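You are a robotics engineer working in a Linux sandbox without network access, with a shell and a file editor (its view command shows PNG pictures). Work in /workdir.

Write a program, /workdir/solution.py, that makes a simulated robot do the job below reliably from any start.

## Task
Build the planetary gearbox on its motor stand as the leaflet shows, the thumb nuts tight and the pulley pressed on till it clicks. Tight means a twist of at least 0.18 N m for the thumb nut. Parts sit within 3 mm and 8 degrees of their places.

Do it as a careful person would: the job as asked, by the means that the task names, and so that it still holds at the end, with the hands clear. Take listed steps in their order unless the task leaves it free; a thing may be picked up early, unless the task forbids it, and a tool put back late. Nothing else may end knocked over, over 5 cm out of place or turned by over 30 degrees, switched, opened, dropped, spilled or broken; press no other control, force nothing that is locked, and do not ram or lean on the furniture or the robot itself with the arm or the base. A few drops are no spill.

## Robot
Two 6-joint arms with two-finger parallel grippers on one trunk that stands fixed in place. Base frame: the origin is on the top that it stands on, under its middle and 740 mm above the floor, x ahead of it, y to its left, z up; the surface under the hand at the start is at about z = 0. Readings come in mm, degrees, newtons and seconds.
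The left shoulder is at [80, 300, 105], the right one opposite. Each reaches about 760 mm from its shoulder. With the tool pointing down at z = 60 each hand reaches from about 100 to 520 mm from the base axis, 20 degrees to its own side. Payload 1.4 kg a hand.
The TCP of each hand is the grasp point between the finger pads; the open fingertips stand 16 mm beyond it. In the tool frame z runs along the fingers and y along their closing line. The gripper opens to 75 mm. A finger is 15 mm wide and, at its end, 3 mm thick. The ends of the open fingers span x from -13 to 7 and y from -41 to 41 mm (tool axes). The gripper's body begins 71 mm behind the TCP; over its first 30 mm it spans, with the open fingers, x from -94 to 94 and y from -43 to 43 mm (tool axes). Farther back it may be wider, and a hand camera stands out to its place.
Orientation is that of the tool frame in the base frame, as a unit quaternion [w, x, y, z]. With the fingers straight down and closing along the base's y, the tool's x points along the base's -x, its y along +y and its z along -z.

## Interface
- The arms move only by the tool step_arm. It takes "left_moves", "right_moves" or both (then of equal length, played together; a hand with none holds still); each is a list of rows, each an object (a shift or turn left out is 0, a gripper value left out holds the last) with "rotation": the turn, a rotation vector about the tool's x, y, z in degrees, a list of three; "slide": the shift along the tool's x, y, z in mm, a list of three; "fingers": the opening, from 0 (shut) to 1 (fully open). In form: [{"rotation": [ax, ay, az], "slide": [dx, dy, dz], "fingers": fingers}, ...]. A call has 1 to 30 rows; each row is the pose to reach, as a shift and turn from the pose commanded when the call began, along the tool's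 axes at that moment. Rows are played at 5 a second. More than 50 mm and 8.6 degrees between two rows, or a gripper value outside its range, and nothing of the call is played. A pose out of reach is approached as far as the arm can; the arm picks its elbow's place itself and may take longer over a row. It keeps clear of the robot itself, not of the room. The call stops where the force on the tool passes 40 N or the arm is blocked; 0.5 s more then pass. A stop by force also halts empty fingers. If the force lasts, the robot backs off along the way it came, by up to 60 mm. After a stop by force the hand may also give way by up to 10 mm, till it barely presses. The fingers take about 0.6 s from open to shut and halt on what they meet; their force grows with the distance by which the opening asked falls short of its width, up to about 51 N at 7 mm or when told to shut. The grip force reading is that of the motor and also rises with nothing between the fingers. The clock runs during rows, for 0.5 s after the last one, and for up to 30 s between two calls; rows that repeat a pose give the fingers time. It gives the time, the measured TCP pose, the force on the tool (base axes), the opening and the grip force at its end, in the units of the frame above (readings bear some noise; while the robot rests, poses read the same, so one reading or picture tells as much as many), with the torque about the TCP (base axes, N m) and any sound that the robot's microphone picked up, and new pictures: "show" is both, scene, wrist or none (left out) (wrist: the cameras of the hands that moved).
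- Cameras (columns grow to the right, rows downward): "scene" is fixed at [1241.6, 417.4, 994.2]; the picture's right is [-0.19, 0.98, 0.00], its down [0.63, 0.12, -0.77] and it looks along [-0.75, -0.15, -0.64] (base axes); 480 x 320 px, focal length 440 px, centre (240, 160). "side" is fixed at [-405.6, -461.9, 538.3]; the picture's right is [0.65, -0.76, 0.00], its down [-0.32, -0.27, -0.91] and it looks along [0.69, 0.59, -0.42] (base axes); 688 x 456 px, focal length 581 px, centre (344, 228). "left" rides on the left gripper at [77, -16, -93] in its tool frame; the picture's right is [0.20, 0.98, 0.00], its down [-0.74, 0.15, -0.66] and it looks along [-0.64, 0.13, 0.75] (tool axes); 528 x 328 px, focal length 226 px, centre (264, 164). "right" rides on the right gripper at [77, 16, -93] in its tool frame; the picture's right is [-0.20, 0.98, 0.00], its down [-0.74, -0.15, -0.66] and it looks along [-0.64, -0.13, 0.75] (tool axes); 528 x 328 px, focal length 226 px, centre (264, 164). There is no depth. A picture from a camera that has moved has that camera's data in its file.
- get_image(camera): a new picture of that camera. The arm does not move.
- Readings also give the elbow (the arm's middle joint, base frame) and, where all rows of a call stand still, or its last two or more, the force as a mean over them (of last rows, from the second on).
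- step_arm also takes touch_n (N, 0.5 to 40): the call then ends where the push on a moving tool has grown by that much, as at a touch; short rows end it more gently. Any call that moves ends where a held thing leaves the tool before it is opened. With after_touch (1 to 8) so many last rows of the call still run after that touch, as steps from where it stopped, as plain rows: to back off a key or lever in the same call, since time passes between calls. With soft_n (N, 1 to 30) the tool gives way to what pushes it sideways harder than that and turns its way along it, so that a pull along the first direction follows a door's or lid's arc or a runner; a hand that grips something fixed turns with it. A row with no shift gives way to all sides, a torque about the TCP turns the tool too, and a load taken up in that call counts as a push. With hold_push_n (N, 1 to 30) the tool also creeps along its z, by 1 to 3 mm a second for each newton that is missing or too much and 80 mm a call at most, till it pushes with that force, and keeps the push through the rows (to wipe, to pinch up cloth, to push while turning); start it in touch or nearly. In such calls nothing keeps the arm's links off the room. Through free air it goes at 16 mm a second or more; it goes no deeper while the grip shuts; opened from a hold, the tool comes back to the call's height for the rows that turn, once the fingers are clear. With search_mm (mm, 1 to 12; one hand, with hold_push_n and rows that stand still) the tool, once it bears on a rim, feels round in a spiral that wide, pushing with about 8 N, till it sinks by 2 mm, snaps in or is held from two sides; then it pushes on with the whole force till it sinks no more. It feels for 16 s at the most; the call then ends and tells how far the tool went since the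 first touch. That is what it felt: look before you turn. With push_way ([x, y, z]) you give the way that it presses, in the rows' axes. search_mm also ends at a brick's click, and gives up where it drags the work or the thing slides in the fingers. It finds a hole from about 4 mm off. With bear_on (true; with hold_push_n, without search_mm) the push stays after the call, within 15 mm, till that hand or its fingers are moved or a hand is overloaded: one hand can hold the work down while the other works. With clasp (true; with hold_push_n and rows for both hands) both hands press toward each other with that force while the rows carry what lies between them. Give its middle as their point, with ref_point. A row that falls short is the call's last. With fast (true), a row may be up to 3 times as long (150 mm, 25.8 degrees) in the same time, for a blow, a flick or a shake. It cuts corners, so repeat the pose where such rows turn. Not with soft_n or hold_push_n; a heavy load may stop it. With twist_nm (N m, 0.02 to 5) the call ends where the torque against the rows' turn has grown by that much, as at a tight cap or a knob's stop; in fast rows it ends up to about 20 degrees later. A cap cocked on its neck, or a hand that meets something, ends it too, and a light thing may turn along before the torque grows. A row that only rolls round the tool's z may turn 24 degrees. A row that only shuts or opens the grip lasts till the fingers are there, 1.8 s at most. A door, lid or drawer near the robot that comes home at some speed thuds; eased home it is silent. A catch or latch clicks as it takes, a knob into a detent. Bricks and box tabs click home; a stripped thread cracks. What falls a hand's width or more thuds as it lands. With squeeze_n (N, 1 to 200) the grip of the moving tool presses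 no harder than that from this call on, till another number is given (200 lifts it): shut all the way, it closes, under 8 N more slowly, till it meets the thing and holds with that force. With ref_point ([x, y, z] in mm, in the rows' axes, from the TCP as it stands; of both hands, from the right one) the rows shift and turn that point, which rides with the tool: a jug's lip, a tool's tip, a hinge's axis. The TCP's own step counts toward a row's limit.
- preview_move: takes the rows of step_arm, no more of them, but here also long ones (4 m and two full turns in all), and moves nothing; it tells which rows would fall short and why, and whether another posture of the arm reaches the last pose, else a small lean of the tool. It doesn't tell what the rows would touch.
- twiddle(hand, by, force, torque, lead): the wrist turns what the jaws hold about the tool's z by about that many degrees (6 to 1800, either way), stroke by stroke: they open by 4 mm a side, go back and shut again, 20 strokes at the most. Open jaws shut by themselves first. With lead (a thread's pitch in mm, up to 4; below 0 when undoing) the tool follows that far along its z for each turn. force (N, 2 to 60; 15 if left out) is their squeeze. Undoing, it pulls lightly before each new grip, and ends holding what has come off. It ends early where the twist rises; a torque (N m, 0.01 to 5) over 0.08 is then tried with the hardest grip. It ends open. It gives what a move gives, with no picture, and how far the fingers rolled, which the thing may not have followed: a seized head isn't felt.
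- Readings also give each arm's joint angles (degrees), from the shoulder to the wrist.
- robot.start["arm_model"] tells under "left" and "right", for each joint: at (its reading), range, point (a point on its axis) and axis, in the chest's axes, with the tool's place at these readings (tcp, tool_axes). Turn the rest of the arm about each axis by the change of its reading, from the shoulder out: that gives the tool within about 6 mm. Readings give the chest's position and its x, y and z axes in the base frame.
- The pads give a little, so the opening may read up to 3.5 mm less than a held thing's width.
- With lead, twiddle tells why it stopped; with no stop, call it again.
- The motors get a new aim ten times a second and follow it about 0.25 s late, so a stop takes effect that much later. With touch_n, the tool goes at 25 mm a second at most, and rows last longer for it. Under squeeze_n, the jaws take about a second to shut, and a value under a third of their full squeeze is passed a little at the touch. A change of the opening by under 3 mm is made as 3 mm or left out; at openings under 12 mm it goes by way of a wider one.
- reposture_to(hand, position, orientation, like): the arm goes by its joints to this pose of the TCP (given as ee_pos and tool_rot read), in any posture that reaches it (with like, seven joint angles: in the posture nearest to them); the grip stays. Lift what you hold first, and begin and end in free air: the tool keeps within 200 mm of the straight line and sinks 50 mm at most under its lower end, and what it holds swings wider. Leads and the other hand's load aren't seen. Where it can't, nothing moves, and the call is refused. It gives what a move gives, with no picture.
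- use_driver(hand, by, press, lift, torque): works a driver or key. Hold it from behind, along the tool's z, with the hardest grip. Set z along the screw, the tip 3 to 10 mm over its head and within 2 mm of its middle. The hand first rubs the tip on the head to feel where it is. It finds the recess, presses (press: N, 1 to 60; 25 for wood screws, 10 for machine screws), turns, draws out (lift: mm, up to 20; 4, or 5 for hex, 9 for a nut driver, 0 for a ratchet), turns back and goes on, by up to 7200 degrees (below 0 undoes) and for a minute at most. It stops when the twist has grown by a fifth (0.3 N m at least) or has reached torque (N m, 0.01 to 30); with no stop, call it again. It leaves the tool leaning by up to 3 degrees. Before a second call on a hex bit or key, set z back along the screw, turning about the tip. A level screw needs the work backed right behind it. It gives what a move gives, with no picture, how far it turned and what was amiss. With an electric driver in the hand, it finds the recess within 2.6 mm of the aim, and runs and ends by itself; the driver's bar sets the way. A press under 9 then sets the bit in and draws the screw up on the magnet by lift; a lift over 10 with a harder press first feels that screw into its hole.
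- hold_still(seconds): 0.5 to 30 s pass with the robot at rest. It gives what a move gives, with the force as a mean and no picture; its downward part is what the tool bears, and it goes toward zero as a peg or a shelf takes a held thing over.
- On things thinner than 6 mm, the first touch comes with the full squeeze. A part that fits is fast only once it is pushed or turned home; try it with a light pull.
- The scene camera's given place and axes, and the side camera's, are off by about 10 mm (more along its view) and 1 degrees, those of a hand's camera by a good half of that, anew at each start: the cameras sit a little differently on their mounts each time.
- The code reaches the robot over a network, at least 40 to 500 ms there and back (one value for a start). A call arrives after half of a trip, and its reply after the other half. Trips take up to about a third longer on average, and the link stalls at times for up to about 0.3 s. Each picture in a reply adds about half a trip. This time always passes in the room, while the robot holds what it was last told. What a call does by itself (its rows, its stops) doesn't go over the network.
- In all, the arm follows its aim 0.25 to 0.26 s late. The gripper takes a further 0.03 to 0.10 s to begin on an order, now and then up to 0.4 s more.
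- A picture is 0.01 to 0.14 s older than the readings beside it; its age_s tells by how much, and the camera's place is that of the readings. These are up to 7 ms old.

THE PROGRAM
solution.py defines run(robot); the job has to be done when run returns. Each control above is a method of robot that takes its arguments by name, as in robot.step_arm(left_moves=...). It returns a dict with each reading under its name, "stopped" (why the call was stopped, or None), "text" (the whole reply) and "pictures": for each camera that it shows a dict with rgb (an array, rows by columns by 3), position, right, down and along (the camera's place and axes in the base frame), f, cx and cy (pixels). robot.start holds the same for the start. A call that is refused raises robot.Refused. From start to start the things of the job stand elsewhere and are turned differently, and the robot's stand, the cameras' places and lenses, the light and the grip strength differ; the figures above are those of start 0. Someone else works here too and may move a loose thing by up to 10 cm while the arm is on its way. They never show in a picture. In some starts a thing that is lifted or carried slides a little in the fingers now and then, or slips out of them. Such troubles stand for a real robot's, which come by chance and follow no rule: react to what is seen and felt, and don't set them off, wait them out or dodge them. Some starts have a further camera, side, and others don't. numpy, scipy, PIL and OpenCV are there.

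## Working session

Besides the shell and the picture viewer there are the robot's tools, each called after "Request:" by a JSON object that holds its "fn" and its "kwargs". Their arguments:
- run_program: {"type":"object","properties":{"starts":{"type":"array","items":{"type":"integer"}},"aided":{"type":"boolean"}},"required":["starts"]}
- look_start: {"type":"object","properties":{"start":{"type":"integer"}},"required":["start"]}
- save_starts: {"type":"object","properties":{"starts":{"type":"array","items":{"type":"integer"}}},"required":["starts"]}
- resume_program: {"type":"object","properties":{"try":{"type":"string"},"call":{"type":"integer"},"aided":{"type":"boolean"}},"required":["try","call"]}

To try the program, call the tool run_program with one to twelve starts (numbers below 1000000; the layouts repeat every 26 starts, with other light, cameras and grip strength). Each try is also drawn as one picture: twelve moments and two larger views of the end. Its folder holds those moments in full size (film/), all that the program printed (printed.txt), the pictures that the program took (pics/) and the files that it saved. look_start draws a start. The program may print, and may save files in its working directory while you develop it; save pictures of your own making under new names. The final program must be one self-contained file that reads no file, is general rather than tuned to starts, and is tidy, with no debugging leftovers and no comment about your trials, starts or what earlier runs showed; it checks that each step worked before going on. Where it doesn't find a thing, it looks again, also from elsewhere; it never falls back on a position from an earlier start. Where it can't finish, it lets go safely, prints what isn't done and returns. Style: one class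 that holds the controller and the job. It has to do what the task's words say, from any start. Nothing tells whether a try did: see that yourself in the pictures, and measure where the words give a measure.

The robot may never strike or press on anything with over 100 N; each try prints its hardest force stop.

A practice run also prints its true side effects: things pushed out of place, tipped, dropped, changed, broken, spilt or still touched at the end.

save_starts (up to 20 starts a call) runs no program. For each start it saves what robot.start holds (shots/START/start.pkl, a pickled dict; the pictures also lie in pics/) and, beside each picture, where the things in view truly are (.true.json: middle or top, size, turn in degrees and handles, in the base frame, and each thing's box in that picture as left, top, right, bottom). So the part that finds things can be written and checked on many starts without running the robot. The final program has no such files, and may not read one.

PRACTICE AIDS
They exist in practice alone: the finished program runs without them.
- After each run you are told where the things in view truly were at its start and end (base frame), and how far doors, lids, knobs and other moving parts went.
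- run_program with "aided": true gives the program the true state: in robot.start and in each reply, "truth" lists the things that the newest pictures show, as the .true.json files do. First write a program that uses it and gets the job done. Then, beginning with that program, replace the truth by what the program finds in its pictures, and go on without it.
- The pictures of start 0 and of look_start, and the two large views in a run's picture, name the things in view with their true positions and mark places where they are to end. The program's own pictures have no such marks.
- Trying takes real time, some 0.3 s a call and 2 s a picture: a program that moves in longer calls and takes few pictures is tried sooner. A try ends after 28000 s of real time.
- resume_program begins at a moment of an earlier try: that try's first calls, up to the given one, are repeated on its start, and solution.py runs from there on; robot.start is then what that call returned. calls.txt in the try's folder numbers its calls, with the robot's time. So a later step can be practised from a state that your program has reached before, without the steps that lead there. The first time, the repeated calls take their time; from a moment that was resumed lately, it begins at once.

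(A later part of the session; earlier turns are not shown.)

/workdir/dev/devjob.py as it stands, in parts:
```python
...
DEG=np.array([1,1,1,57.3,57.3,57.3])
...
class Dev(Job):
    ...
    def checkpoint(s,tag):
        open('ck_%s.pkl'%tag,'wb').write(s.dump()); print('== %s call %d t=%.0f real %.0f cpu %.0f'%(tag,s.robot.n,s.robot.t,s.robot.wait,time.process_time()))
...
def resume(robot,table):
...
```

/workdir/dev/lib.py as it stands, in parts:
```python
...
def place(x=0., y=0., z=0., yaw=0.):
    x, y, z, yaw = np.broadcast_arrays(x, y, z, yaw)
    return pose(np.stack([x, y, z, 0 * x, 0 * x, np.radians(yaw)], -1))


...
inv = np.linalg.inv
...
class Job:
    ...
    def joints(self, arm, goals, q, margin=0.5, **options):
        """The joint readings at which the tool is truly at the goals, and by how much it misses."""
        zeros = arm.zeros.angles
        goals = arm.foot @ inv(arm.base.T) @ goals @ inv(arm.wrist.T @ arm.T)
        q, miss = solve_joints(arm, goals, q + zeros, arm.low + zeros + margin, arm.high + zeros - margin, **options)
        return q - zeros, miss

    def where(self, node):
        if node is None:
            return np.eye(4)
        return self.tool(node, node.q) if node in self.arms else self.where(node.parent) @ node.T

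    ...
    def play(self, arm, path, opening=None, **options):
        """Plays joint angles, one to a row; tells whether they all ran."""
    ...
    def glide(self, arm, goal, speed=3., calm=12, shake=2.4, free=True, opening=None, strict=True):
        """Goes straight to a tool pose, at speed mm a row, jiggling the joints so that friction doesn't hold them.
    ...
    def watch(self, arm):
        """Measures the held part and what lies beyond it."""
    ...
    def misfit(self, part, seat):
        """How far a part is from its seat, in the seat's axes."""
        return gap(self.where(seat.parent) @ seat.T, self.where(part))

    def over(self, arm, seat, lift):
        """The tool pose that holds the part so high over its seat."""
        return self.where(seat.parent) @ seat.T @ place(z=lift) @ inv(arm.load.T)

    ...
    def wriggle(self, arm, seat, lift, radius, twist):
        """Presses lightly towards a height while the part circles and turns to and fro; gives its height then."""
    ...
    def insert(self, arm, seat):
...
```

```bash
cd /workdir; cat src/i_hand.py src/z_tail.py dev/devjob.py solution.py dev/make.sh dev/ed.py
```

```text
    # -- taking a part

    def weigh_seat(self, seat):
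        """Notes for each arm and grip how much more awkward than the best it is to seat the part held so or alike."""
        costs = {}
        for arm, hold in itertools.product(self.arms, self.holds[seat.kind]):
            goals = self.where(seat.parent) @ seat.T @ hold.T
            least = np.full(len(goals), np.inf)
            np.minimum.at(least, hold.alike, self.rate(arm, goals, (0, seat.entry + HOVER), hold.width + 3)[0])
            costs[arm.side, hold.width] = least[hold.alike] + (hold.tilt / 12) ** 2 + hold.cost
        best = min(costs, key=lambda key: costs[key].min())
        if not np.isfinite(costs[best].min()):
            raise RuntimeError('the seat of the %s is out of reach' % seat.kind)
        seat.costs = {key: cost - costs[best].min() for key, cost in costs.items()}
        seat.builder = self.arms[best[0] == 'right']

    def plan_grip(self, part, seat, arms, at=None):
        """The best arm and grip for a part; direct tells whether it can be seated without being set down."""
        plans = []
        for arm, hold in itertools.product(arms, self.holds[part.kind]):
            goals = (self.where(part) if at is None else at) @ hold.T
            costs, qs = self.rate(arm, goals, (0, hold.depth + 20), hold.opening, part)
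            onward = seat.costs[arm.side, hold.width]
            costs += np.minimum(onward, seat.detour) + hold.cost + (hold.tilt / 30) ** 2
            costs += np.abs(qs - arm.q).max(1) / 100
            i = costs.argmin()
            plans.append(Record(cost=costs[i], arm=arm, part=part, hold=hold, T=hold.T[i], q=qs[i],
                                direct=onward[i] <= seat.detour))
        return min(plans, key=lambda plan: plan.cost)

    def find(self, kind):
        """The loose parts of a kind, looking round for them where none is known."""
        for scale in 0.6, 0.6, 0.8:
            while not self.loose(kind) and self.look_elsewhere(scale):
                pass
            if self.loose(kind):
                return self.loose(kind)
            self.searched[:], self.spent = 0, set()
        raise RuntimeError('no %s was found' % kind)

    def approach(self, plan, seat):
        """Brings the open hand just over the part, looking on the way; gives the plan as it then stands."""
        arm, part = plan.arm, plan.part
        for _ in range(4):
            before = self.where(part)
            self.go(arm, place(z=plan.hold.depth + 20) @ before @ plan.T, plan.q, plan.hold.opening, calm=2, speed=5)
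            if part not in self.look(arm):
                raise RuntimeError('the %s is not where it was seen' % part.kind)
            moved = gap(before, self.where(part))
            if length(moved[:3]) < 8 and length(moved[3:]) < 0.1:
                break
            plan = self.plan_grip(part, seat, [arm])
            if not np.isfinite(plan.cost):
                raise RuntimeError('the %s cannot be gripped' % part.kind)
        for calm in 8, 12, 16, 20:
            self.go(arm, place(z=plan.hold.depth + 5) @ self.where(part) @ plan.T, plan.q, plan.hold.opening, calm=calm)
            if part not in self.look(arm):
                raise RuntimeError('the %s is not where it was seen' % part.kind)
            miss = gap(place(z=plan.hold.depth + 5) @ self.where(part) @ plan.T, self.where(arm))
            if calm > 8: self.trace('settle', miss)
            if length(miss[:3] * (1, 1, 0.6)) < 2 + calm / 8 and length(miss[3:]) < 0.05:
                return plan
        raise RuntimeError('the hand does not settle over the %s' % part.kind)

    def grasp(self, plan):
        """Goes down round the part, shuts the fingers, measures how the part lies in them and lifts it."""
        arm, part = plan.arm, plan.part
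        goal = self.where(part) @ plan.T
        for allowed in 1.5, 2, 2.5:
            self.glide(arm, goal, calm=10)
            if allowed > 1.5: self.trace('down', gap(goal, self.where(arm)))
            if self.where(arm)[2, 3] - goal[2, 3] < allowed:
                break
        else:
            raise RuntimeError('the fingers did not get down round the %s' % part.kind)
        self.fingers(arm, 0)
        if not -4.5 < arm.width - plan.hold.width < 2:
            raise RuntimeError('the fingers did not take the %s as planned' % part.kind)
        self.loosen(part, 1, 1, 0.1, 0.3, 0.3, 3)
        self.look(arm)
        self.anchor(part, arm)
        arm.load, arm.grip_width = part, arm.width
        slides = adjoint(inv(part.T) @ place(*PINCH))
        part.slack = slides @ np.diag(spread(2, 0.3, 2, 1, 4, 1)) @ slides.T
        self.raise_by(arm, plan.hold.depth + 18, speed=5)

    def watch(self, arm):
        """Measures the held part and what lies beyond it."""
        part = arm.load
        if arm.width < arm.grip_width - 5:
            raise RuntimeError('the %s slipped out of the fingers' % part.kind)
        seen = self.look(arm)
        if part not in seen:
            raise RuntimeError('the %s is not seen in the fingers' % part.kind)
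        return seen

    def let_go(self, arm, parent):
        """Eases off, opens the fingers and draws them up clear of the part."""
        part = arm.load
        depth = part.shape.height - (inv(part.T) @ place(*TIP))[2, 3]
        self.play(arm, np.array([arm.q] * 2))
        opening = next((arm.width + more for more in (14, 11, 8)
                        if self.room(arm, arm.q[None], arm.width + more, part)[0] > 1.5), arm.width + 5.5)
        self.anchor(part, parent)
        arm.load, part.slack = None, IN_SEAT if parent else ON_MAT
        self.fingers(arm, opening)
        self.raise_by(arm, depth + 14, speed=3)

    def free_spots(self, part):
        """Places on the mat with room round them for the part and the fingers."""
        cells = GRID[::3, ::3].reshape(-1, 3)
        room = -self.off_mat[cell_of(cells)] - part.shape.radius
        for other in self.loose():
            room = np.minimum(room, length(cells - other.T[:3, 3]) - other.shape.radius - part.shape.radius)
        for spot, radius in [(arm.foot[:3, 3], 130) for arm in self.arms] + [(np.zeros(3), 80)]:
            room = np.minimum(room, length(cells - spot) - radius - part.shape.radius)
        usable = (room > 12) & self.mat[cell_of(cells)] & (self.sharpness[cell_of(cells)] > 0.4)
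        return cells[usable], room[usable]

    def set_aside(self, arm, seat):
        """Puts the held part down where it can be taken anew with a better grip, or by the other arm."""
        part, builder = arm.load, seat.builder
        spots, room = self.free_spots(part)
        costs = sum(((length(spots - a.foot[:3, 3]) - 280) / 100) ** 2 for a in (arm, builder, builder))
        costs += (np.maximum(45 - room, 0) / 10) ** 2
        options = []
        for i in costs.argsort()[:60]:
            places = place(*spots[i], np.arange(0, 360, 15))
            rates, qs = self.rate(arm, places @ inv(part.T), (0, 30), arm.width + 10, part)
            if np.isfinite(rates.min()):
                at = places[rates.argmin()]
                again = self.plan_grip(part, seat, [builder], at)
                options.append((rates.min() + again.cost + 5 * (not again.direct), at, qs[rates.argmin()]))
            if len(options) > 5:
                break
        if not options:
            raise RuntimeError('there is no room to put the %s down' % part.kind)
        _, at, q = min(options, key=lambda option: option[0])
        self.go(arm, place(z=30) @ at @ inv(part.T), q, calm=6)
        self.watch(arm)
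        self.glide(arm, place(z=-2) @ at @ inv(part.T), calm=8, free=False)
        self.let_go(arm, None)
        self.lay_flat(part)
        self.look(arm)

    def lay_flat(self, part):
        part.T = place(*part.T[:2, 3], yaw=yaw_of(part.T))
        self.reset(part, spread(8, 8, 0.05, 0.05, 0.05, 4))

    def fetch(self, seat):
        """Takes a part for the seat into a hand that can seat it; gives that arm."""
        self.weigh_seat(seat)
        while True:
            plan = min((self.plan_grip(part, seat, self.arms) for part in self.find(seat.kind)), key=lambda p: p.cost)
            if not np.isfinite(plan.cost):
                raise RuntimeError('the %s is out of reach' % seat.kind)
            plan = self.approach(plan, seat)
            self.grasp(plan)
            if plan.direct:
                return plan.arm
            self.set_aside(plan.arm, seat)
            seat.detour *= 2
            if seat.detour > 200:
                raise RuntimeError('no grip lets the %s be seated' % seat.kind)

    # -- seating a part

    def misfit(self, part, seat):
        """How far a part is from its seat, in the seat's axes."""
        return gap(self.where(seat.parent) @ seat.T, self.where(part))

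    def over(self, arm, seat, lift):
        """The tool pose that holds the part so high over its seat."""
        return self.where(seat.parent) @ seat.T @ place(z=lift) @ inv(arm.load.T)

    def bring(self, arm, seat):
        """Carries the held part over its seat, turned in the handiest of the ways that fit."""
        part = arm.load
        turned = seat.T @ place(yaw=np.arange(0, 360, part.shape.period or 15))
        costs, qs = self.rate(arm, self.where(seat.parent) @ turned @ inv(part.T), (0, seat.entry + HOVER),
                              arm.width + 3, part, least=-3)
        best = (costs + np.abs(qs - arm.q).max(1) / 200).argmin()
        if not np.isfinite(costs[best]):
            raise RuntimeError('the %s cannot be seated as it is held' % part.kind)
        seat.T = turned[best]
        self.go(arm, self.over(arm, seat, seat.entry + HOVER), qs[best], calm=3)
        self.watch(arm)

    def line_up(self, arm, seat):
        for attempt in range(5):
            self.glide(arm, self.over(arm, seat, seat.entry + 3), calm=14)
            self.watch(arm)
            miss = self.misfit(arm.load, seat)
            self.trace('line up', miss)
            if length(miss[:2]) < 0.35 + 0.1 * attempt and length(miss[3:]) < 0.015 + 0.005 * attempt:
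                return

    def wriggle(self, arm, seat, lift, radius, twist):
        """Presses lightly towards a height while the part circles and turns to and fro; gives its height then."""
        phase = np.linspace(0, 1, 30)
        size = np.minimum(phase * 1.4, 5 * (1 - phase))
        x, y = polar(radius * size, 360 * 3.3 * phase + self.random.uniform(0, 360)).T
        turns = twist * np.minimum(1, 3 * size) * np.sin(2 * np.pi * 2 * phase)
        goals = self.where(seat.parent) @ seat.T @ place(x, y, lift, turns) @ inv(arm.load.T)
        path = self.joints(arm, goals, arm.q)[0]
        swing = 1.8 * np.minimum(1, 5 * (1 - phase)) * (-1) ** np.arange(30)
        self.play(arm, path + swing[:, None] * self.jiggle(arm, arm.q))
        return self.misfit(arm.load, seat)[2]

    def sink(self, arm, seat):
        """Lowers the lined-up part in short stages, working it past what it catches on; gives its last height."""
        height = self.misfit(arm.load, seat)[2]
        while True:
            lift = max(min(height - 8, seat.entry - 5), -3)
            self.glide(arm, self.over(arm, seat, lift), speed=1.5, calm=6, free=False)
            height = self.misfit(arm.load, seat)[2]
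            self.trace('sink %.1f' % lift, self.misfit(arm.load, seat))
            for radius, twist in (1.2, 3), (2.2, 6):
                if height > max(lift + 2.5, 1.2):
                    height = self.wriggle(arm, seat, lift, radius, twist * min(1, 20 / arm.load.shape.radius))
                    self.trace('wriggle', self.misfit(arm.load, seat))
            if height > max(lift + 2.5, 1.2) or lift == -3:
                return height

    def insert(self, arm, seat):
        part = arm.load
        self.bring(arm, seat)
        for _ in range(3):
            self.line_up(arm, seat)
            self.sink(arm, seat)
            self.watch(arm)
            self.trace('seen', self.misfit(part, seat))
            if self.misfit(part, seat)[2] < 1.5:
                break
        else:
            raise RuntimeError('the %s does not go into its seat' % part.kind)
        self.let_go(arm, seat.parent)
        self.loosen(part, 0.3, 0.3, 0.7, 0.7, 0.7, 2)
        self.look(arm)
        self.trace('free', self.misfit(part, seat))
        T = seat.T.copy()
        self.absorb(seat.parent, part, T, np.diag(1 / spread(0.2, 0.2, 1, 0.2, 0.2, 90)))
        return part

    def next_seat(self):
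        kind, base, at, height, turn, entry = LEAFLET[len(self.built) - 1]
        parent = self.built[base]
        if kind in ('planet', 'carrier'):
            turn += wrap(yaw_of(self.stand.T) - yaw_of(self.where(parent)), self.shapes[kind].period)
        return Record(kind=kind, parent=parent, T=place(*at, height, turn), entry=entry, detour=8.)

    def install(self):
        seat = self.next_seat()
        self.built.append(self.insert(self.fetch(seat), seat))

def run(robot):
    Job(robot).run()
import lib, pickle, time, os, traceback, json
from lib import *
np.set_printoptions(precision=2, suppress=True, linewidth=170)
DEG=np.array([1,1,1,57.3,57.3,57.3])
TRUE={'geared carrier plate':('geared plate',7.5),'gearbox cover':('cover',6.5),'thumb nut':('nut',0),'planet carrier':('carrier',7.5),'planet gear':('planet',0),'gearbox motor stand':('stand',10.5),'ring gear':('ring',6.5),'ball bearing':('bearing',0),'sun gear':('sun',0),'output plate':('output plate',7.5)}
def truth_parts(tr):
    out=[]
    for t in tr:
        n,off=TRUE.get(t['name'],('pulley',0)); T=place(*t['centre'][:2],t['foot_top_z'][0],t['yaw']+(180 if n in('ring','cover','stand') else 15 if n=='planet' else 0))
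        out.append((n,T@place(-off),t['tilt']))
    return out
class Spy:
    def __init__(s,robot): s.r=robot; s.start=robot.start; s.Refused=getattr(robot,'Refused',Exception); s.n=0; s.truth=robot.start.get('truth'); s.t=0; s.wait=0; s.tape=os.path.exists('/workdir/dev/TAPE')
    def __getattr__(s,name):
        def f(**k):
            t0=time.time(); r=getattr(s.r,name)(**k); s.n+=1; s.wait+=time.time()-t0
            open('tape.pkl','ab').write(pickle.dumps((s.n,name,k,r))) if s.tape else 0; s.t=r.get('time_s',s.t); s.truth=r.get('truth') or s.truth
            if r.get('pictures'): s.pic=list(r['pictures'].values())[0]
            odd={a:b for a,b in r.items() if b and 'allow a turn' not in a and not a.startswith(('left_','right_','chest','time_s','text','pictures','truth'))}
            if odd: print('   #%d t=%.0f'%(s.n,s.t),name,odd)
            return r
        return f
class Dev(Job):
    looks=0; verbose=False; keep=True
    def __init__(s,robot,state=None):
        spy=Spy(robot)
        if state is None: Job.__init__(s,spy)
        else:
            s.robot=spy; s.shapes={k:build_shape(v) for k,v in catalogue().items()}
            s.holds={k:holds_of(v) for k,v in s.shapes.items()}
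            d=pickle.load(open(state,'rb')); spy.n=d.pop('calls'); s.__dict__.update(d)
            for p in s.parts: p.shape=s.shapes[p.kind]
    def dump(s):
        for p in s.parts: p.shape=None
        try: return pickle.dumps({**{k:v for k,v in s.__dict__.items() if k not in('robot','shapes','holds')},'calls':s.robot.n})
        finally:
            for p in s.parts: p.shape=s.shapes[p.kind]
    def checkpoint(s,tag):
        open('ck_%s.pkl'%tag,'wb').write(s.dump()); print('== %s call %d t=%.0f real %.0f cpu %.0f'%(tag,s.robot.n,s.robot.t,s.robot.wait,time.process_time()))
    def picture(s,arm):
        v=Job.picture(s,arm); v.rgb=s.robot.pic['rgb']; return v
    def accept(s,view,part,fit):
        view.fits[part.slot]=fit; Job.accept(s,view,part,fit)
    def look(s,arm,view=None):
        view=view or s.picture(arm); s.looks+=1
        kinds={p.slot:p.kind for p in s.parts}
        seen=Job.look(s,arm,view); kinds.update({p.slot:p.kind for p in s.parts})
        im=cv2.resize(np.uint8(255*(np.clip(getattr(view,'rgb',view.image),0,255)[:,:,::-1]/255.)**0.75),None,fx=2,fy=2,interpolation=cv2.INTER_CUBIC); txt=[]
        for k,f in view.fits.items():
            if f:
                for x,y in (project(view,apply(f.T,f.points[::2]))+0.5)*2-0.5: cv2.circle(im,(int(x*16),int(y*16)),10,(255,0,255) if f.good else (0,0,255),-1,cv2.LINE_AA,4)
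                txt.append((f,kinds.get(k,'?')))
        im=cv2.rotate(im,cv2.ROTATE_180)
        for f,k in txt:
            x,y=np.array(im.shape[1::-1])-2*project(view,f.T[:3,3]); cv2.putText(im,'%s %.2f %.0f'%(k[:4],f.score,f.surprise),(int(x),int(y)+30),0,0.5,(255,255,255) if f.good else (0,0,255),1)
        cv2.putText(im,'%d %s'%(s.looks,arm.side),(5,25),0,0.9,(0,255,255),2)
        os.makedirs('look',exist_ok=True); cv2.imwrite('look/%03d.jpg'%s.looks,im)
        bad=['%s %.2f c%.2f s%.0f e%.1f x%.1f'%(k,f.score,f.coloured,f.surprise,f.exposed,f.scale) for f,k in txt if not f.good and (s.verbose or f.scale>0.9)]
        if s.verbose: print(' look',s.looks,arm.side[0],arm.q.round(),' '.join('%s%.0f'%(k[:2],100*f.score) for f,k in txt if f.good),'BAD' if bad else '',bad or '')
        elif bad: print('   look',s.looks,'BAD',bad)
        return seen
    def report(s):
        tr=truth_parts(s.robot.truth or []); out=[]
        for p in s.parts:
            W=s.where(p); c=[(length(T[:2,3]-W[:2,3]),T) for n,T,_ in tr if n==p.kind]
            d,T=min(c,key=lambda x:x[0]) if c else (99,None)
            out.append('%s(%d,%d)'%(p.kind[:4],*W[:2,3])+('' if d>60 else '[%.0f %s]'%(d,'%.0f'%wrap(yaw_of(W)-yaw_of(T),p.shape.period) if p.turn_known else '-')))
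        print(len(s.parts),' '.join(sorted(out)))

    def trace(s,tag,v=None):
        print('    #%d'%s.robot.n,tag,'' if v is None else v*DEG)
    def grasp(s,plan):
        print('  grasp',plan.part.kind,plan.arm.side,'at',plan.part.T[:2,3].round(),'cost %.1f'%plan.cost,'tilt %.0f'%tilt_of(plan.T@DOWN),'direct',plan.direct,'q',plan.arm.q.round())
        Job.grasp(s,plan); print('    width %.1f'%plan.arm.grip_width,'inhand',gap(inv(plan.T),plan.part.T)*DEG)
    def true_stack(s):
        tr=truth_parts(s.robot.truth or []); st=[T for n,T,_ in tr if n=='stand']
        if st:
            out=[]
            for n,T,tilt in tr:
                D=inv(st[0])@T
                if n!='stand' and length(D[:2,3])<70: out.append('%s(%.1f %.1f %.1f y%.0f t%.0f)'%(n[:4],*D[:3,3],wrap(yaw_of(D),s.shapes[n].period or 1),tilt))
            print('  TRUE stand',st[0][:2,3],yaw_of(st[0]).round(1),' '.join(out))
    def install(s):
        Job.install(s); s.true_stack(); s.checkpoint('%02d'%(len(s.built)-1))

    def true_misfit(s,part,seat):
        tr=truth_parts(s.robot.truth or [])
        def near(p):
            W=s.where(p); c=[T for n,T,_ in tr if n==p.kind]
            if not c: return None
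            T=min(c,key=lambda T:length(T[:3,3]-W[:3,3]))
            if length(T[:3,3]-W[:3,3])>25: return None
            per=p.shape.period or 0.001; d=yaw_of(W)-yaw_of(T)
            return T@place(yaw=d-wrap(d,per))
        A,B=near(seat.parent),near(part)
        return None if A is None or B is None else (gap(A@seat.T,B)*DEG)[[0,1,2,5]]
    def bring(s,arm,seat):
        s.seat_now=seat; s.part_now=arm.load; Job.bring(s,arm,seat)
    def trace(s,tag,v=None):
        t=s.true_misfit(s.part_now,s.seat_now) if tag in('line up','seen','free') else None
        print('    #%d'%s.robot.n,tag,'' if v is None else v*DEG,'' if t is None else 'true %s'%t)
def tape(run):
    f=open('/workdir/runs/%s/tape.pkl'%run,'rb'); out=[]
    while True:
        try: out.append(pickle.load(f))
        except EOFError: return out

def resume(robot,table):
    st=int(os.getcwd().split('start')[-1])
    if st in table:
        j=Dev(robot,'/workdir/runs/%03d_start%d/ck_%s.pkl'%(table[st][0],st,table[st][1]))
        if not hasattr(j,'built'): j.built=[j.stand]+[p for p in j.parts if p.parent is j.stand]
    else:
        j=Dev(robot); j.wake(); j.survey(); j.report(); j.checkpoint('survey')
    return j
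import sys; sys.path.insert(0,'/workdir/dev')
from devjob import *
def run(robot):
    j=resume(robot,{1:(24,'14')})
    try:
        seat=j.next_seat(); arm=j.fetch(seat); j.bring(arm,seat); j.line_up(arm,seat); j.checkpoint('nut_over')
        part=arm.load
        for lift in 8,5:
            j.glide(arm,j.over(arm,seat,lift),speed=1.5,calm=6,free=False); j.trace('sink',j.misfit(part,seat)); j.watch(arm); j.trace('seen',j.misfit(part,seat))
            print(j.reply[arm.side+'_ft_force'],j.reply[arm.side+'_moment'],arm.q)
        j.checkpoint('nut_on')
        for k in range(3):
            r=j.robot.twiddle(hand=arm.side,by=360,force=15,lead=1.0); j.note(r); print(r['text'][-420:]); arm.command=arm.read
            if arm.load: j.anchor(part,j.stand); arm.load=None
            part.slack=np.diag(spread(0.3,0.3,2,1,1,0)); j.look(arm); j.trace('seen',j.misfit(part,seat))
            print([(t['name'],t['centre'],t['yaw'],t['foot_top_z']) for t in j.robot.truth if 'nut' in t['name']])
    except Exception: traceback.print_exc(file=sys.stdout,limit=-3); j.checkpoint('fail')
cd /workdir/src; cat [a-z]_*.py > /workdir/dev/lib.py
def edit(p,*pairs):
    p='/workdir/src/'+p; s=open(p).read()
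    for a,b in pairs:
        assert s.count(a)==1,(p,a,s.count(a))
        s=s.replace(a,b)
    open(p,'w').write(s)
    import os; os.system('sh /workdir/dev/make.sh')
```

```bash
cd /workdir; ls; ls runs/025_start1 runs/025_start1/look runs/025_start1/pics | head -80; cat runs/025_start1/printed.txt | cut -c1-600; tail -15 runs/025_start1/calls.txt | cut -c1-300
```

```text
dev
layouts.py
pics
runs
shots
solution.py
src
start0
view
runs/025_start1:
calls.txt
ck_nut_on.pkl
ck_nut_over.pkl
film
film.png
look
pics
printed.txt
solution.py

runs/025_start1/look:
165.jpg
166.jpg
167.jpg
168.jpg
169.jpg
170.jpg
171.jpg
172.jpg
173.jpg
174.jpg
175.jpg
176.jpg

runs/025_start1/pics:
540_left.json
540_left.png
543_left.json
543_left.png
545_left.json
545_left.png
548_left.json
548_left.png
552_left.json
552_left.png
555_left.json
555_left.png
557_left.json
557_left.png
559_left.json
559_left.png
561_left.json
561_left.png
563_left.json
563_left.png
565_left.json
565_left.png
568_left.json
568_left.png
570_left.json
570_left.png
  grasp nut left at [289. -11.] cost 0.8 tilt 0 direct True q [51. 37. 76. 68. 91. 18.]
    width 24.1 inhand [-0.65  0.49 -0.25 -0.3   0.19 -0.19]
    #493 line up [-0.44  1.25 14.54  0.16  0.23 -0.11] true [-1.49  1.61 15.   -1.24]
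    #495 line up [-0.09  0.56 14.46  0.    0.11 -0.02] true [-0.58  1.19 14.   -1.15]
    #497 line up [-0.09  0.13 14.57 -0.04  0.22 -0.1 ] true [-1.    0.28 15.   -1.23]
== nut_over call 497 t=1019 real 39 cpu 5
    #498 sink [-2.15 -0.82 11.97 -0.27  0.62 -0.02] 
    #499 seen [-1.91 -1.14 12.06 -0.29  0.69  0.1 ] true [-2.75 -1.11 12.   -1.03]
[1.4, 0.2, 1.2] [-0.06, 0.03, -0.05] [ 9.83 10.61 89.71 81.65 91.76 91.84]
    #500 sink [-2.07 -0.88 12.05 -0.64  1.06 -0.07] 
    #501 seen [-2.04 -0.88 12.1  -0.66  1.09 -0.11] true [-2.33 -0.2  12.   -1.25]
[0.3, 0.8, 2.5] [0.02, 0.0, 0.01] [ 9.82 10.11 90.34 81.02 91.65 91.66]
== nut_on call 501 t=1025 real 116 cpu 6
   #502 t=1049 twiddle {'stopped': 'the grip shut on nothing', 'heard': 'thud', 'fingers rolled': 200.0, 'strokes': 2}
ight_ft_force: [0.1, 0.3, -0.1]
right_mean force: [0.02, -0.1, -0.18]
right_moment: [-0.01, -0.01, 0.0]
right_width: 46.6
right_grip_force: 0.1
right_joint angles: [105.0, -25.1, 0.0, 112.2, 81.7, 90.5, 0.0]
right_elbow: [84.0, -389.1, 343.8]
chest position: [0.0, -0.0, 105.0]
chest axes: [[1.0, 0.0, 0.0], [0.0, 1.0, 0.0], [0.0, 0.0, 1.0]]
heard: thud
fingers rolled: 200.0
strokes: 2
stopped: the grip shut on nothing
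   look 174 BAD ['planet 0.23 c1.00 s0 e0.2 x1.3']
    #503 seen [  0.59  -1.91   7.69  -1.17  -2.42 136.91] 
[('thumb nut', [282.0, -133.0, 7.0], 178.0, [0.0, 14.0]), ('thumb nut', [455.0, -248.0, 7.0], -80.0, [0.0, 14.0]), ('thumb nut', [466.0, 554.0, 7.0], -40.0, [0.0, 14.0])]
   #504 t=1072 twiddle {'stopped': 'the arm has no room for the strokes', 'fingers rolled': 3.0, 'strokes': 3}
tool_rot: [-0.063, 0.789, -0.607, -0.075]
right_ft_force: [0.0, 0.3, 0.4]
right_moment: [0.0, -0.02, 0.02]
right_width: 46.6
right_grip_force: 0.1
right_joint angles: [105.0, -25.1, 0.0, 112.2, 81.7, 90.5, 0.0]
right_elbow: [84.0, -389.1, 343.8]
chest position: [0.0, -0.0, 105.0]
chest axes: [[1.0, 0.0, 0.0], [0.0, 1.0, 0.0], [0.0, 0.0, 1.0]]
fingers rolled: 3.0
strokes: 3
stopped: the arm has no room for the strokes
    #505 seen [  0.62  -1.88   7.69  -1.17  -2.43 136.92] 
[('thumb nut', [282.0, -133.0, 7.0], 178.0, [0.0, 14.0]), ('thumb nut', [455.0, -248.0, 7.0], -80.0, [0.0, 14.0]), ('thumb nut', [466.0, 554.0, 7.0], -40.0, [0.0, 14.0])]
   #506 t=1104 twiddle {'stopped': 'the arm has no room for the strokes', 'fingers rolled': 3.0, 'strokes': 3}
tool_rot: [-0.063, 0.789, -0.607, -0.075]
right_ft_force: [0.3, -0.8, 0.1]
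right_moment: [0.04, 0.0, 0.04]
right_width: 46.6
right_grip_force: 0.1
right_joint angles: [105.0, -25.1, 0.0, 112.2, 81.7, 90.5, 0.0]
right_elbow: [84.0, -389.1, 343.8]
chest position: [0.0, -0.0, 105.0]
chest axes: [[1.0, 0.0, 0.0], [0.0, 1.0, 0.0], [0.0, 0.0, 1.0]]
fingers rolled: 3.0
strokes: 3
stopped: the arm has no room for the strokes
   look 176 BAD ['planet 0.26 c1.00 s0 e0.2 x1.4']
    #507 seen [  0.63  -1.87   7.7   -1.18  -2.42 136.94] 
[('thumb nut', [282.0, -133.0, 7.0], 178.0, [0.0, 14.0]), ('thumb nut', [455.0, -248.0, 7.0], -80.0, [0.0, 14.0]), ('thumb nut', [466.0, 554.0, 7.0], -40.0, [0.0, 14.0])]
493 1010.5 s get_image
494 1014.7 s step_arm
495 1014.8 s get_image
496 1018.8 s step_arm
497 1018.9 s get_image
498 1022.1 s step_arm
499 1022.2 s get_image
500 1025.0 s step_arm
501 1025.1 s get_image
502 1048.7 s twiddle
503 1048.8 s get_image
504 1071.8 s twiddle
505 1072.0 s get_image
506 1104.3 s twiddle
507 1104.4 s get_image
```

```bash
cd /workdir; cat start0/pics/000_scene.true.json 2>/dev/null | head -50; python3 - <<'E'
import json,glob
f=sorted(glob.glob('/workdir/shots/1/pics/*.true.json'))
print(f)
for x in json.load(open(f[0]))[:30] if isinstance(json.load(open(f[0])),list) else [json.load(open(f[0]))]:
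    print(x)
E
```

```text
['/workdir/shots/1/pics/000_left.true.json', '/workdir/shots/1/pics/000_right.true.json', '/workdir/shots/1/pics/000_scene.true.json', '/workdir/shots/1/pics/000_side.true.json']
{'time_s': 0.0, 'things': [{'name': 'gearbox motor stand', 'centre': [331.0, 153.0, 61.0], 'size': [127.0, 132.0, 122.0], 'yaw': 114.0, 'tilt': 0, 'foot_top_z': [0.0, 122.0], 'box': [24, 0, 203, 38]}, {'name': 'planet carrier', 'centre': [253.0, 536.0, 12.0], 'size': [63.0, 70.0, 23.0], 'yaw': 26.0, 'tilt': 0, 'foot_top_z': [0.0, 23.0]}, {'name': 'sun gear', 'centre': [206.0, 160.0, 7.0], 'size': [35.0, 35.0, 14.0], 'yaw': 91.0, 'tilt': 0, 'foot_top_z': [0.0, 14.0]}, {'name': 'planet gear', 'centre': [135.0, -35.0, 7.0], 'size': [34.0, 34.0, 14.0], 'yaw': -115.0, 'tilt': 0, 'foot_top_z': [0.0, 14.0]}, {'name': 'planet gear', 'centre': [149.0, -220.0, 7.0], 'size': [34.0, 34.0, 14.0], 'yaw': -5.0, 'tilt': 0, 'foot_top_z': [0.0, 14.0]}, {'name': 'planet gear', 'centre': [449.0, -128.0, 7.0], 'size': [34.0, 34.0, 14.0], 'yaw': 22.0, 'tilt': 0, 'foot_top_z': [0.0, 14.0]}, {'name': 'ring gear', 'centre': [473.0, 332.0, 12.0], 'size': [119.0, 116.0, 24.0], 'yaw': -104.0, 'tilt': 0, 'foot_top_z': [0.0, 25.0], 'box': [235, 91, 345, 199]}, {'name': 'geared carrier plate', 'centre': [418.0, 656.0, 12.0], 'size': [63.0, 70.0, 24.0], 'yaw': -168.0, 'tilt': 0, 'foot_top_z': [0.0, 24.0]}, {'name': 'planet carrier', 'centre': [386.0, 472.0, 12.0], 'size': [63.0, 70.0, 23.0], 'yaw': 170.0, 'tilt': 0, 'foot_top_z': [0.0, 23.0], 'box': [417, 84, 525, 162]}, {'name': 'planet gear', 'centre': [325.0, 299.0, 7.0], 'size': [34.0, 34.0, 14.0], 'yaw': -119.0, 'tilt': 0, 'foot_top_z': [0.0, 14.0]}, {'name': 'planet gear', 'centre': [121.0, 42.0, 7.0], 'size': [34.0, 34.0, 14.0], 'yaw': -85.0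, 'tilt': 0, 'foot_top_z': [0.0, 14.0]}, {'name': 'planet gear', 'centre': [494.0, -19.0, 7.0], 'size': [34.0, 34.0, 14.0], 'yaw': -109.0, 'tilt': 0, 'foot_top_z': [0.0, 14.0]}, {'name': 'ring gear', 'centre': [257.0, 397.0, 12.0], 'size': [119.0, 116.0, 24.0], 'yaw': -179.0, 'tilt': 0, 'foot_top_z': [0.0, 25.0], 'box': [463, 0, 504, 6]}, {'name': 'output plate', 'centre': [244.0, 664.0, 18.0], 'size': [63.0, 70.0, 36.0], 'yaw': 148.0, 'tilt': 0, 'foot_top_z': [0.0, 36.0]}, {'name': 'gearbox cover', 'centre': [385.0, -25.0, 7.0], 'size': [119.0, 116.0, 13.0], 'yaw': -87.0, 'tilt': 0, 'foot_top_z': [0.0, 13.0]}, {'name': 'ball bearing', 'centre': [49.0, -90.0, 5.0], 'size': [32.0, 32.0, 9.0], 'yaw': -70.0, 'tilt': 0, 'foot_top_z': [0.0, 9.0]}]}
```

```bash
cd /workdir; python3 dev/sheet.py view/a.png 2 1 0 runs/025_start1/look/169.jpg runs/025_start1/look/171.jpg runs/025_start1/look/172.jpg runs/025_start1/look/174.jpg; ls view | head -50; cat dev/sheet.py
```

```text
a.png
b.png
g0.png
g1.png
g2.png
g3.png
layouts.png
scenes0.png
scenes1.png
shaft.png
sides0.png
sides1.png
import sys, cv2, numpy as np, glob
def sheet(ims,out,cols=3,scale=1,rot=False):
    ims=[cv2.rotate(i,cv2.ROTATE_180) if rot else i for i in ims]
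    ims=[cv2.resize(i,None,fx=scale,fy=scale,interpolation=cv2.INTER_CUBIC) for i in ims]
    H=max(i.shape[0] for i in ims); W=max(i.shape[1] for i in ims)
    ims=[cv2.copyMakeBorder(i,0,H-i.shape[0],0,W-i.shape[1],cv2.BORDER_CONSTANT) for i in ims]
    while len(ims)%cols: ims.append(ims[0]*0)
    cv2.imwrite(out,np.vstack([np.hstack(ims[j:j+cols]) for j in range(0,len(ims),cols)]))
if __name__=='__main__':
    out=sys.argv[1]; cols=int(sys.argv[2]); sc=float(sys.argv[3]); rot=int(sys.argv[4])
    sheet([cv2.imread(f) for f in sys.argv[5:]],out,cols,sc,rot)
```

View /workdir/view/a.png

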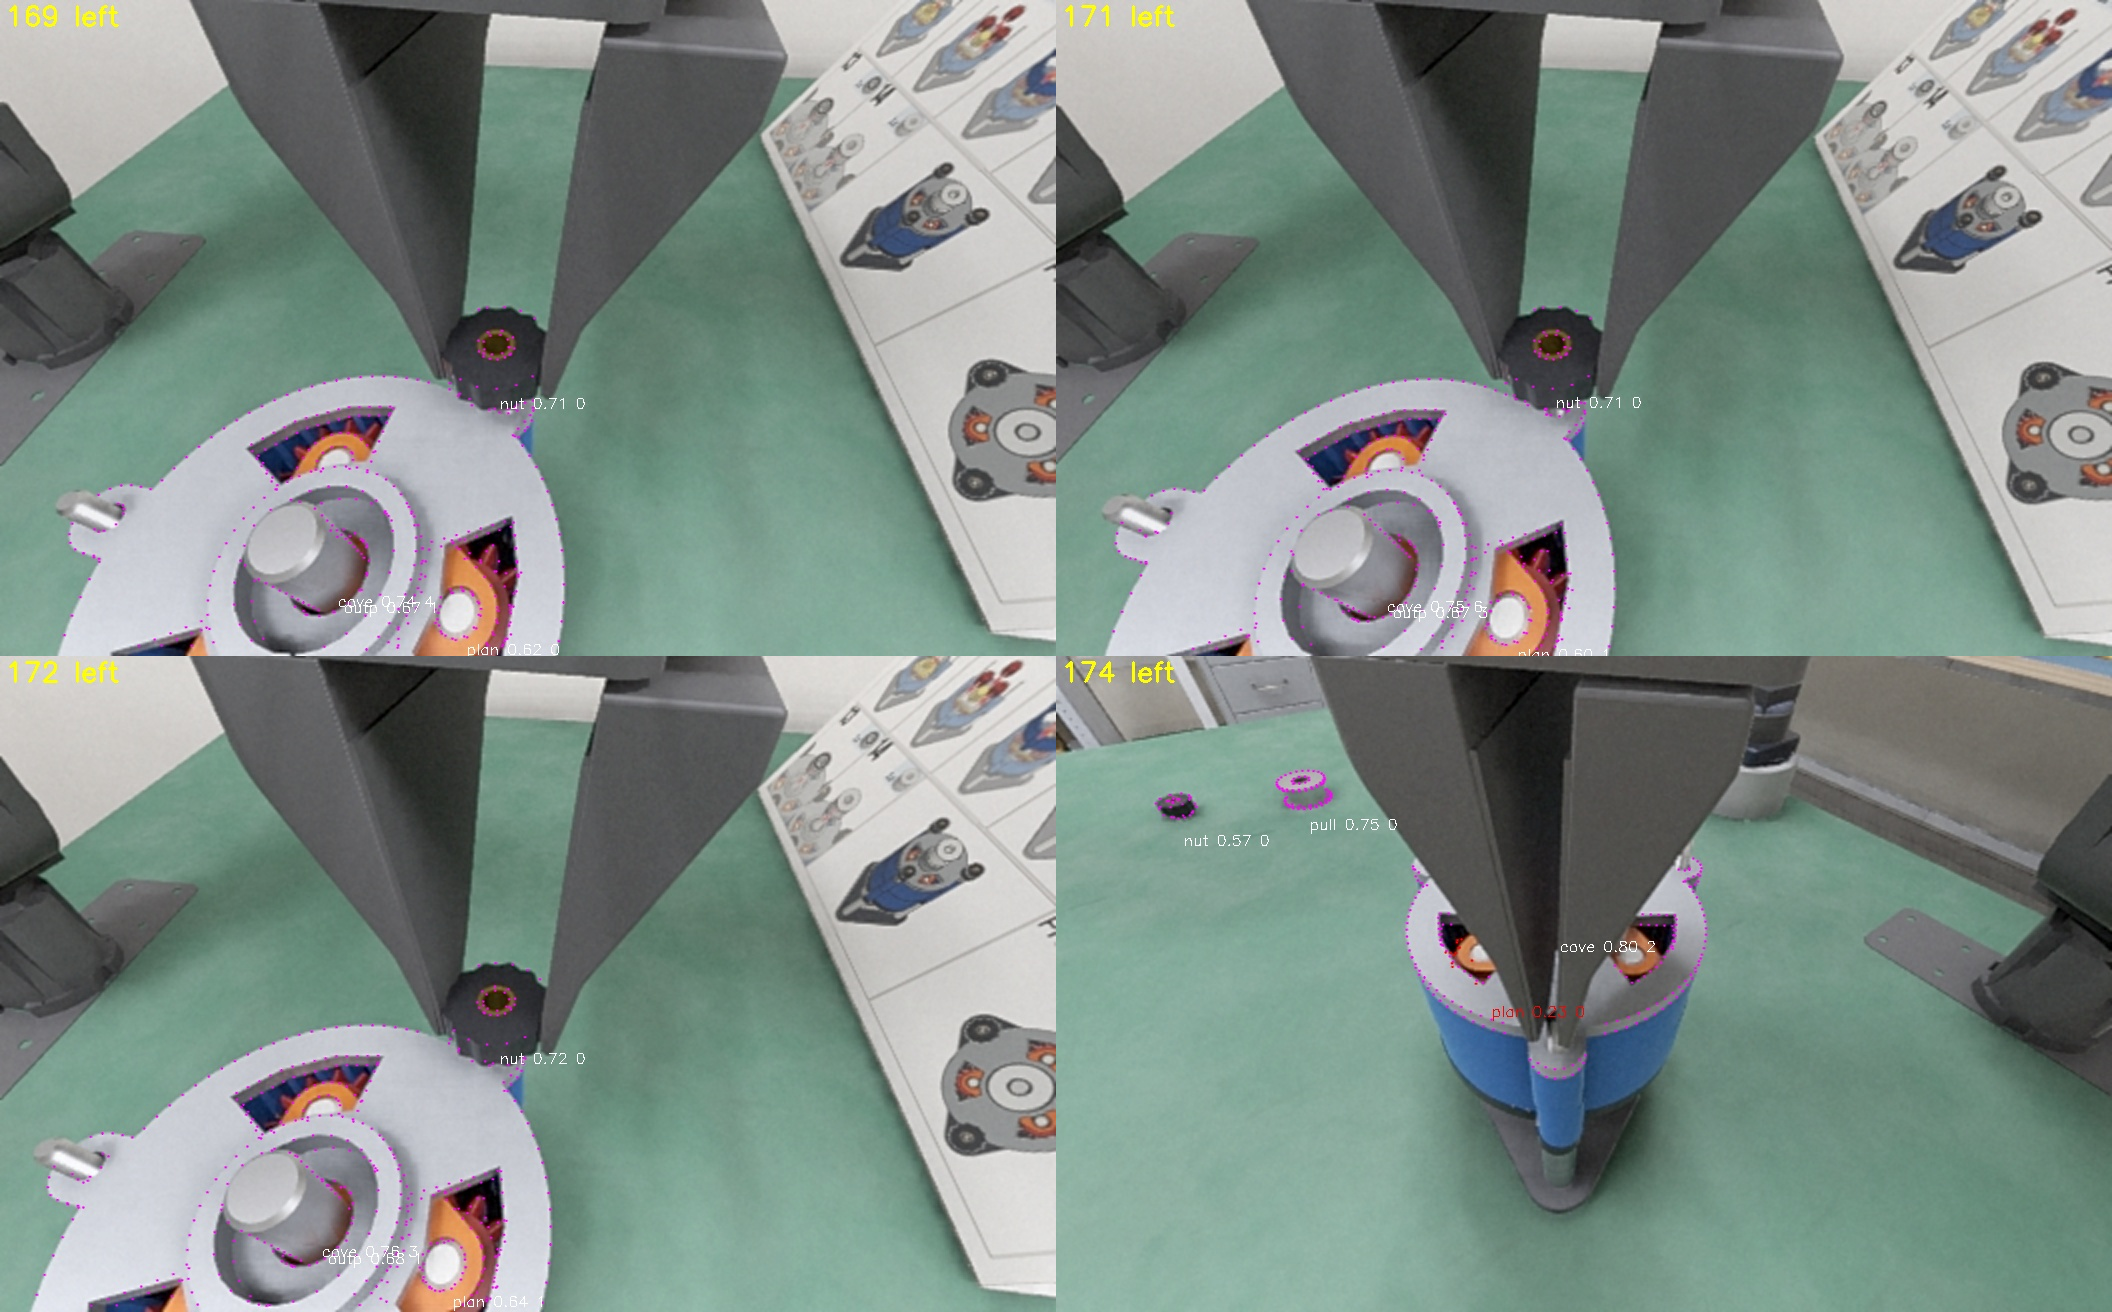

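```bash
cd /workdir; cat > solution.py <<'E'
import sys; sys.path.insert(0,'/workdir/dev')
from devjob import *
def run(robot):
    j=resume(robot,{1:(25,'nut_over')})
    try:
        seat=j.seat_now; part=j.part_now; part.shape=j.shapes['nut']; arm=j.arms[0]
        def tell(tag):
            print(tag,j.misfit(part,seat)*DEG,j.reply[arm.side+'_ft_force'],j.reply[arm.side+'_moment'],arm.width,[(t['centre'],t['yaw'],t['tilt'],t['foot_top_z']) for t in j.robot.truth if 'nut' in t['name'] and t['centre'][2]>50])
        for lift in 13,10.5:
            j.glide(arm,j.over(arm,seat,lift),speed=0.5,calm=10,free=lift>12.5); j.watch(arm); tell('glide')
        for k,(lift,rad) in enumerate([(9,1.2),(8,2.0),(6,1.2)]):
            j.wriggle(arm,seat,lift,rad,3); j.watch(arm); tell('wriggle')
        j.checkpoint('nut_on')
        # turn clockwise while pressing
        for k in range(3):
            goals=j.where(seat.parent)@seat.T@place(0,0,6,-np.linspace(k*60+4,k*60+60,15))@inv(part.T)
            path,miss=j.joints(arm,goals,arm.q); print(miss.max(),path[-1])
            j.play(arm,path); j.watch(arm); tell('turn')
        j.checkpoint('nut_turned')
    except Exception: traceback.print_exc(file=sys.stdout,limit=-3); j.checkpoint('fail')
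E
```

```text
(no output)
```

Request:
{"fn": "resume_program", "kwargs": {"try": "025_start1", "call": 497, "aided": true}}

```text
start 1: the program ran to its end; ended at 1063 s after 16 calls; force stops 0; side effects: gb nut2 is still touched; picture: runs/026_start1/film.png
truly, at the start (base frame, mm): gearbox motor stand middle [331.0, 153.0, 61.0], turned 114.0 degrees; planet carrier middle [253.0, 536.0, 12.0], turned 26.0 degrees; sun gear middle [206.0, 160.0, 7.0], turned 91.0 degrees; planet gear middle [135.0, -35.0, 7.0], turned -115.0 degrees; planet gear middle [149.0, -220.0, 7.0], turned -5.0 degrees; planet gear middle [449.0, -128.0, 7.0], turned 22.0 degrees; ring gear middle [473.0, 332.0, 12.0], turned -104.0 degrees; geared carrier plate middle [418.0, 656.0, 12.0], turned -168.0 degrees; planet carrier middle [386.0, 472.0, 12.0], turned 170.0 degrees; planet gear middle [325.0, 299.0, 7.0], turned -119.0 degrees; planet gear middle [121.0, 42.0, 7.0], turned -85.0 degrees; planet gear middle [494.0, -19.0, 7.0], turned -109.0 degrees; ring gear middle [257.0, 397.0, 12.0], turned -179.0 degrees; output plate middle [244.0, 664.0, 18.0], turned 148.0 degrees; gearbox cover middle [385.0, -25.0, 7.0], turned -87.0 degrees; ball bearing middle [49.0, -90.0, 5.0], turned -70.0 degrees
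truly, at the end (base frame, mm): gearbox motor stand middle [335.0, 155.0, 61.0], turned 114.0 degrees; planet gear middle [360.0, 160.0, 91.0], turned 146.0 degrees; planet gear middle [319.0, 192.0, 91.0], turned 85.0 degrees; ring gear middle [333.0, 159.0, 93.0], turned 114.0 degrees; planet carrier middle [328.0, 171.0, 91.0], turned 112.0 degrees; planet gear middle [312.0, 141.0, 91.0], turned -34.0 degrees; ring gear middle [324.0, 165.0, 68.0], turned -6.0 degrees; output plate middle [326.0, 159.0, 116.0], turned -128.0 degrees; gearbox cover middle [334.0, 170.0, 112.0], turned -126.0 degrees; ball bearing middle [49.0, -90.0, 5.0], turned -70.0 degrees; thumb nut middle [282.0, -133.0, 7.0], turned 178.0 degrees; thumb nut middle [455.0, -248.0, 7.0], turned -80.0 degrees; thumb nut middle [365.0, 211.0, 122.0], turned 22.0 degrees; belt pulley middle [356.0, -220.0, 9.0], turned 90.0 degrees; leaflet middle [655.0, 400.0, 133.0], turned -90.0 degrees
glide [-0.66 -0.11 12.49  0.28  0.03 -0.07] [-0.4, -0.2, -0.8] [-0.02, 0.02, 0.0] 24.1 [([362.0, 209.0, 130.0], -158.0, 0, [123.0, 137.0])]
glide [-0.43 -0.01 11.5   0.01  0.34 -0.19] [-1.2, 0.4, -0.5] [0.01, -0.02, -0.02] 24.1 [([362.0, 209.0, 129.0], -158.0, 0, [122.0, 136.0])]
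wriggle [-0.1  -0.31  8.82 -0.03  0.   -0.57] [0.8, 0.1, -0.7] [0.03, -0.03, -0.04] 24.1 [([362.0, 209.0, 126.0], -158.0, 0, [119.0, 133.0])]
wriggle [-0.41 -1.28  5.73  0.11  0.06 -0.85] [-1.4, 0.8, -2.5] [-0.08, -0.27, -0.06] 24.1 [([364.0, 210.0, 123.0], -159.0, 0, [116.0, 130.0])]
wriggle [-0.37 -1.34  5.63 -0.25  0.21 -0.99] [1.5, -1.7, 0.3] [-0.07, -0.31, -0.05] 24.1 [([364.0, 210.0, 123.0], -159.0, 0, [116.0, 130.0])]
== nut_on call 507 t=1050 real 270 cpu 4
0.0003073954757764299 [13.28 19.34 79.92 82.87 92.66 35.15]
turn [ -0.78  -1.66   5.72  -0.41   0.37 -59.  ] [0.4, 2.4, 1.6] [-0.25, -0.04, 0.01] 24.1 [([364.0, 211.0, 123.0], 143.0, 0, [116.0, 130.0])]
0.00023651916013737008 [ 19.7   20.37  78.42  82.59  92.09 -18.44]
   look 178 BAD ['planet 0.36 c1.00 s9 e0.2 x1.7']
turn [  -1.17   -1.52    5.7    -0.53    0.54 -118.8 ] [-1.6, 1.2, -1.9] [-0.22, 0.02, 0.08] 24.1 [([365.0, 211.0, 123.0], 83.0, 0, [116.0, 130.0])]
0.000493702653032835 [ 24.45  13.45  87.47  80.34  91.49 -73.72]
turn [  -1.21   -1.29    5.49    0.1     0.5  -179.03] [4.7, -2.0, 3.2] [-0.09, 0.1, 0.09] 24.1 [([365.0, 211.0, 122.0], 22.0, 0, [115.0, 129.0])]
== nut_turned call 513 t=1062 real 431 cpu 6
```

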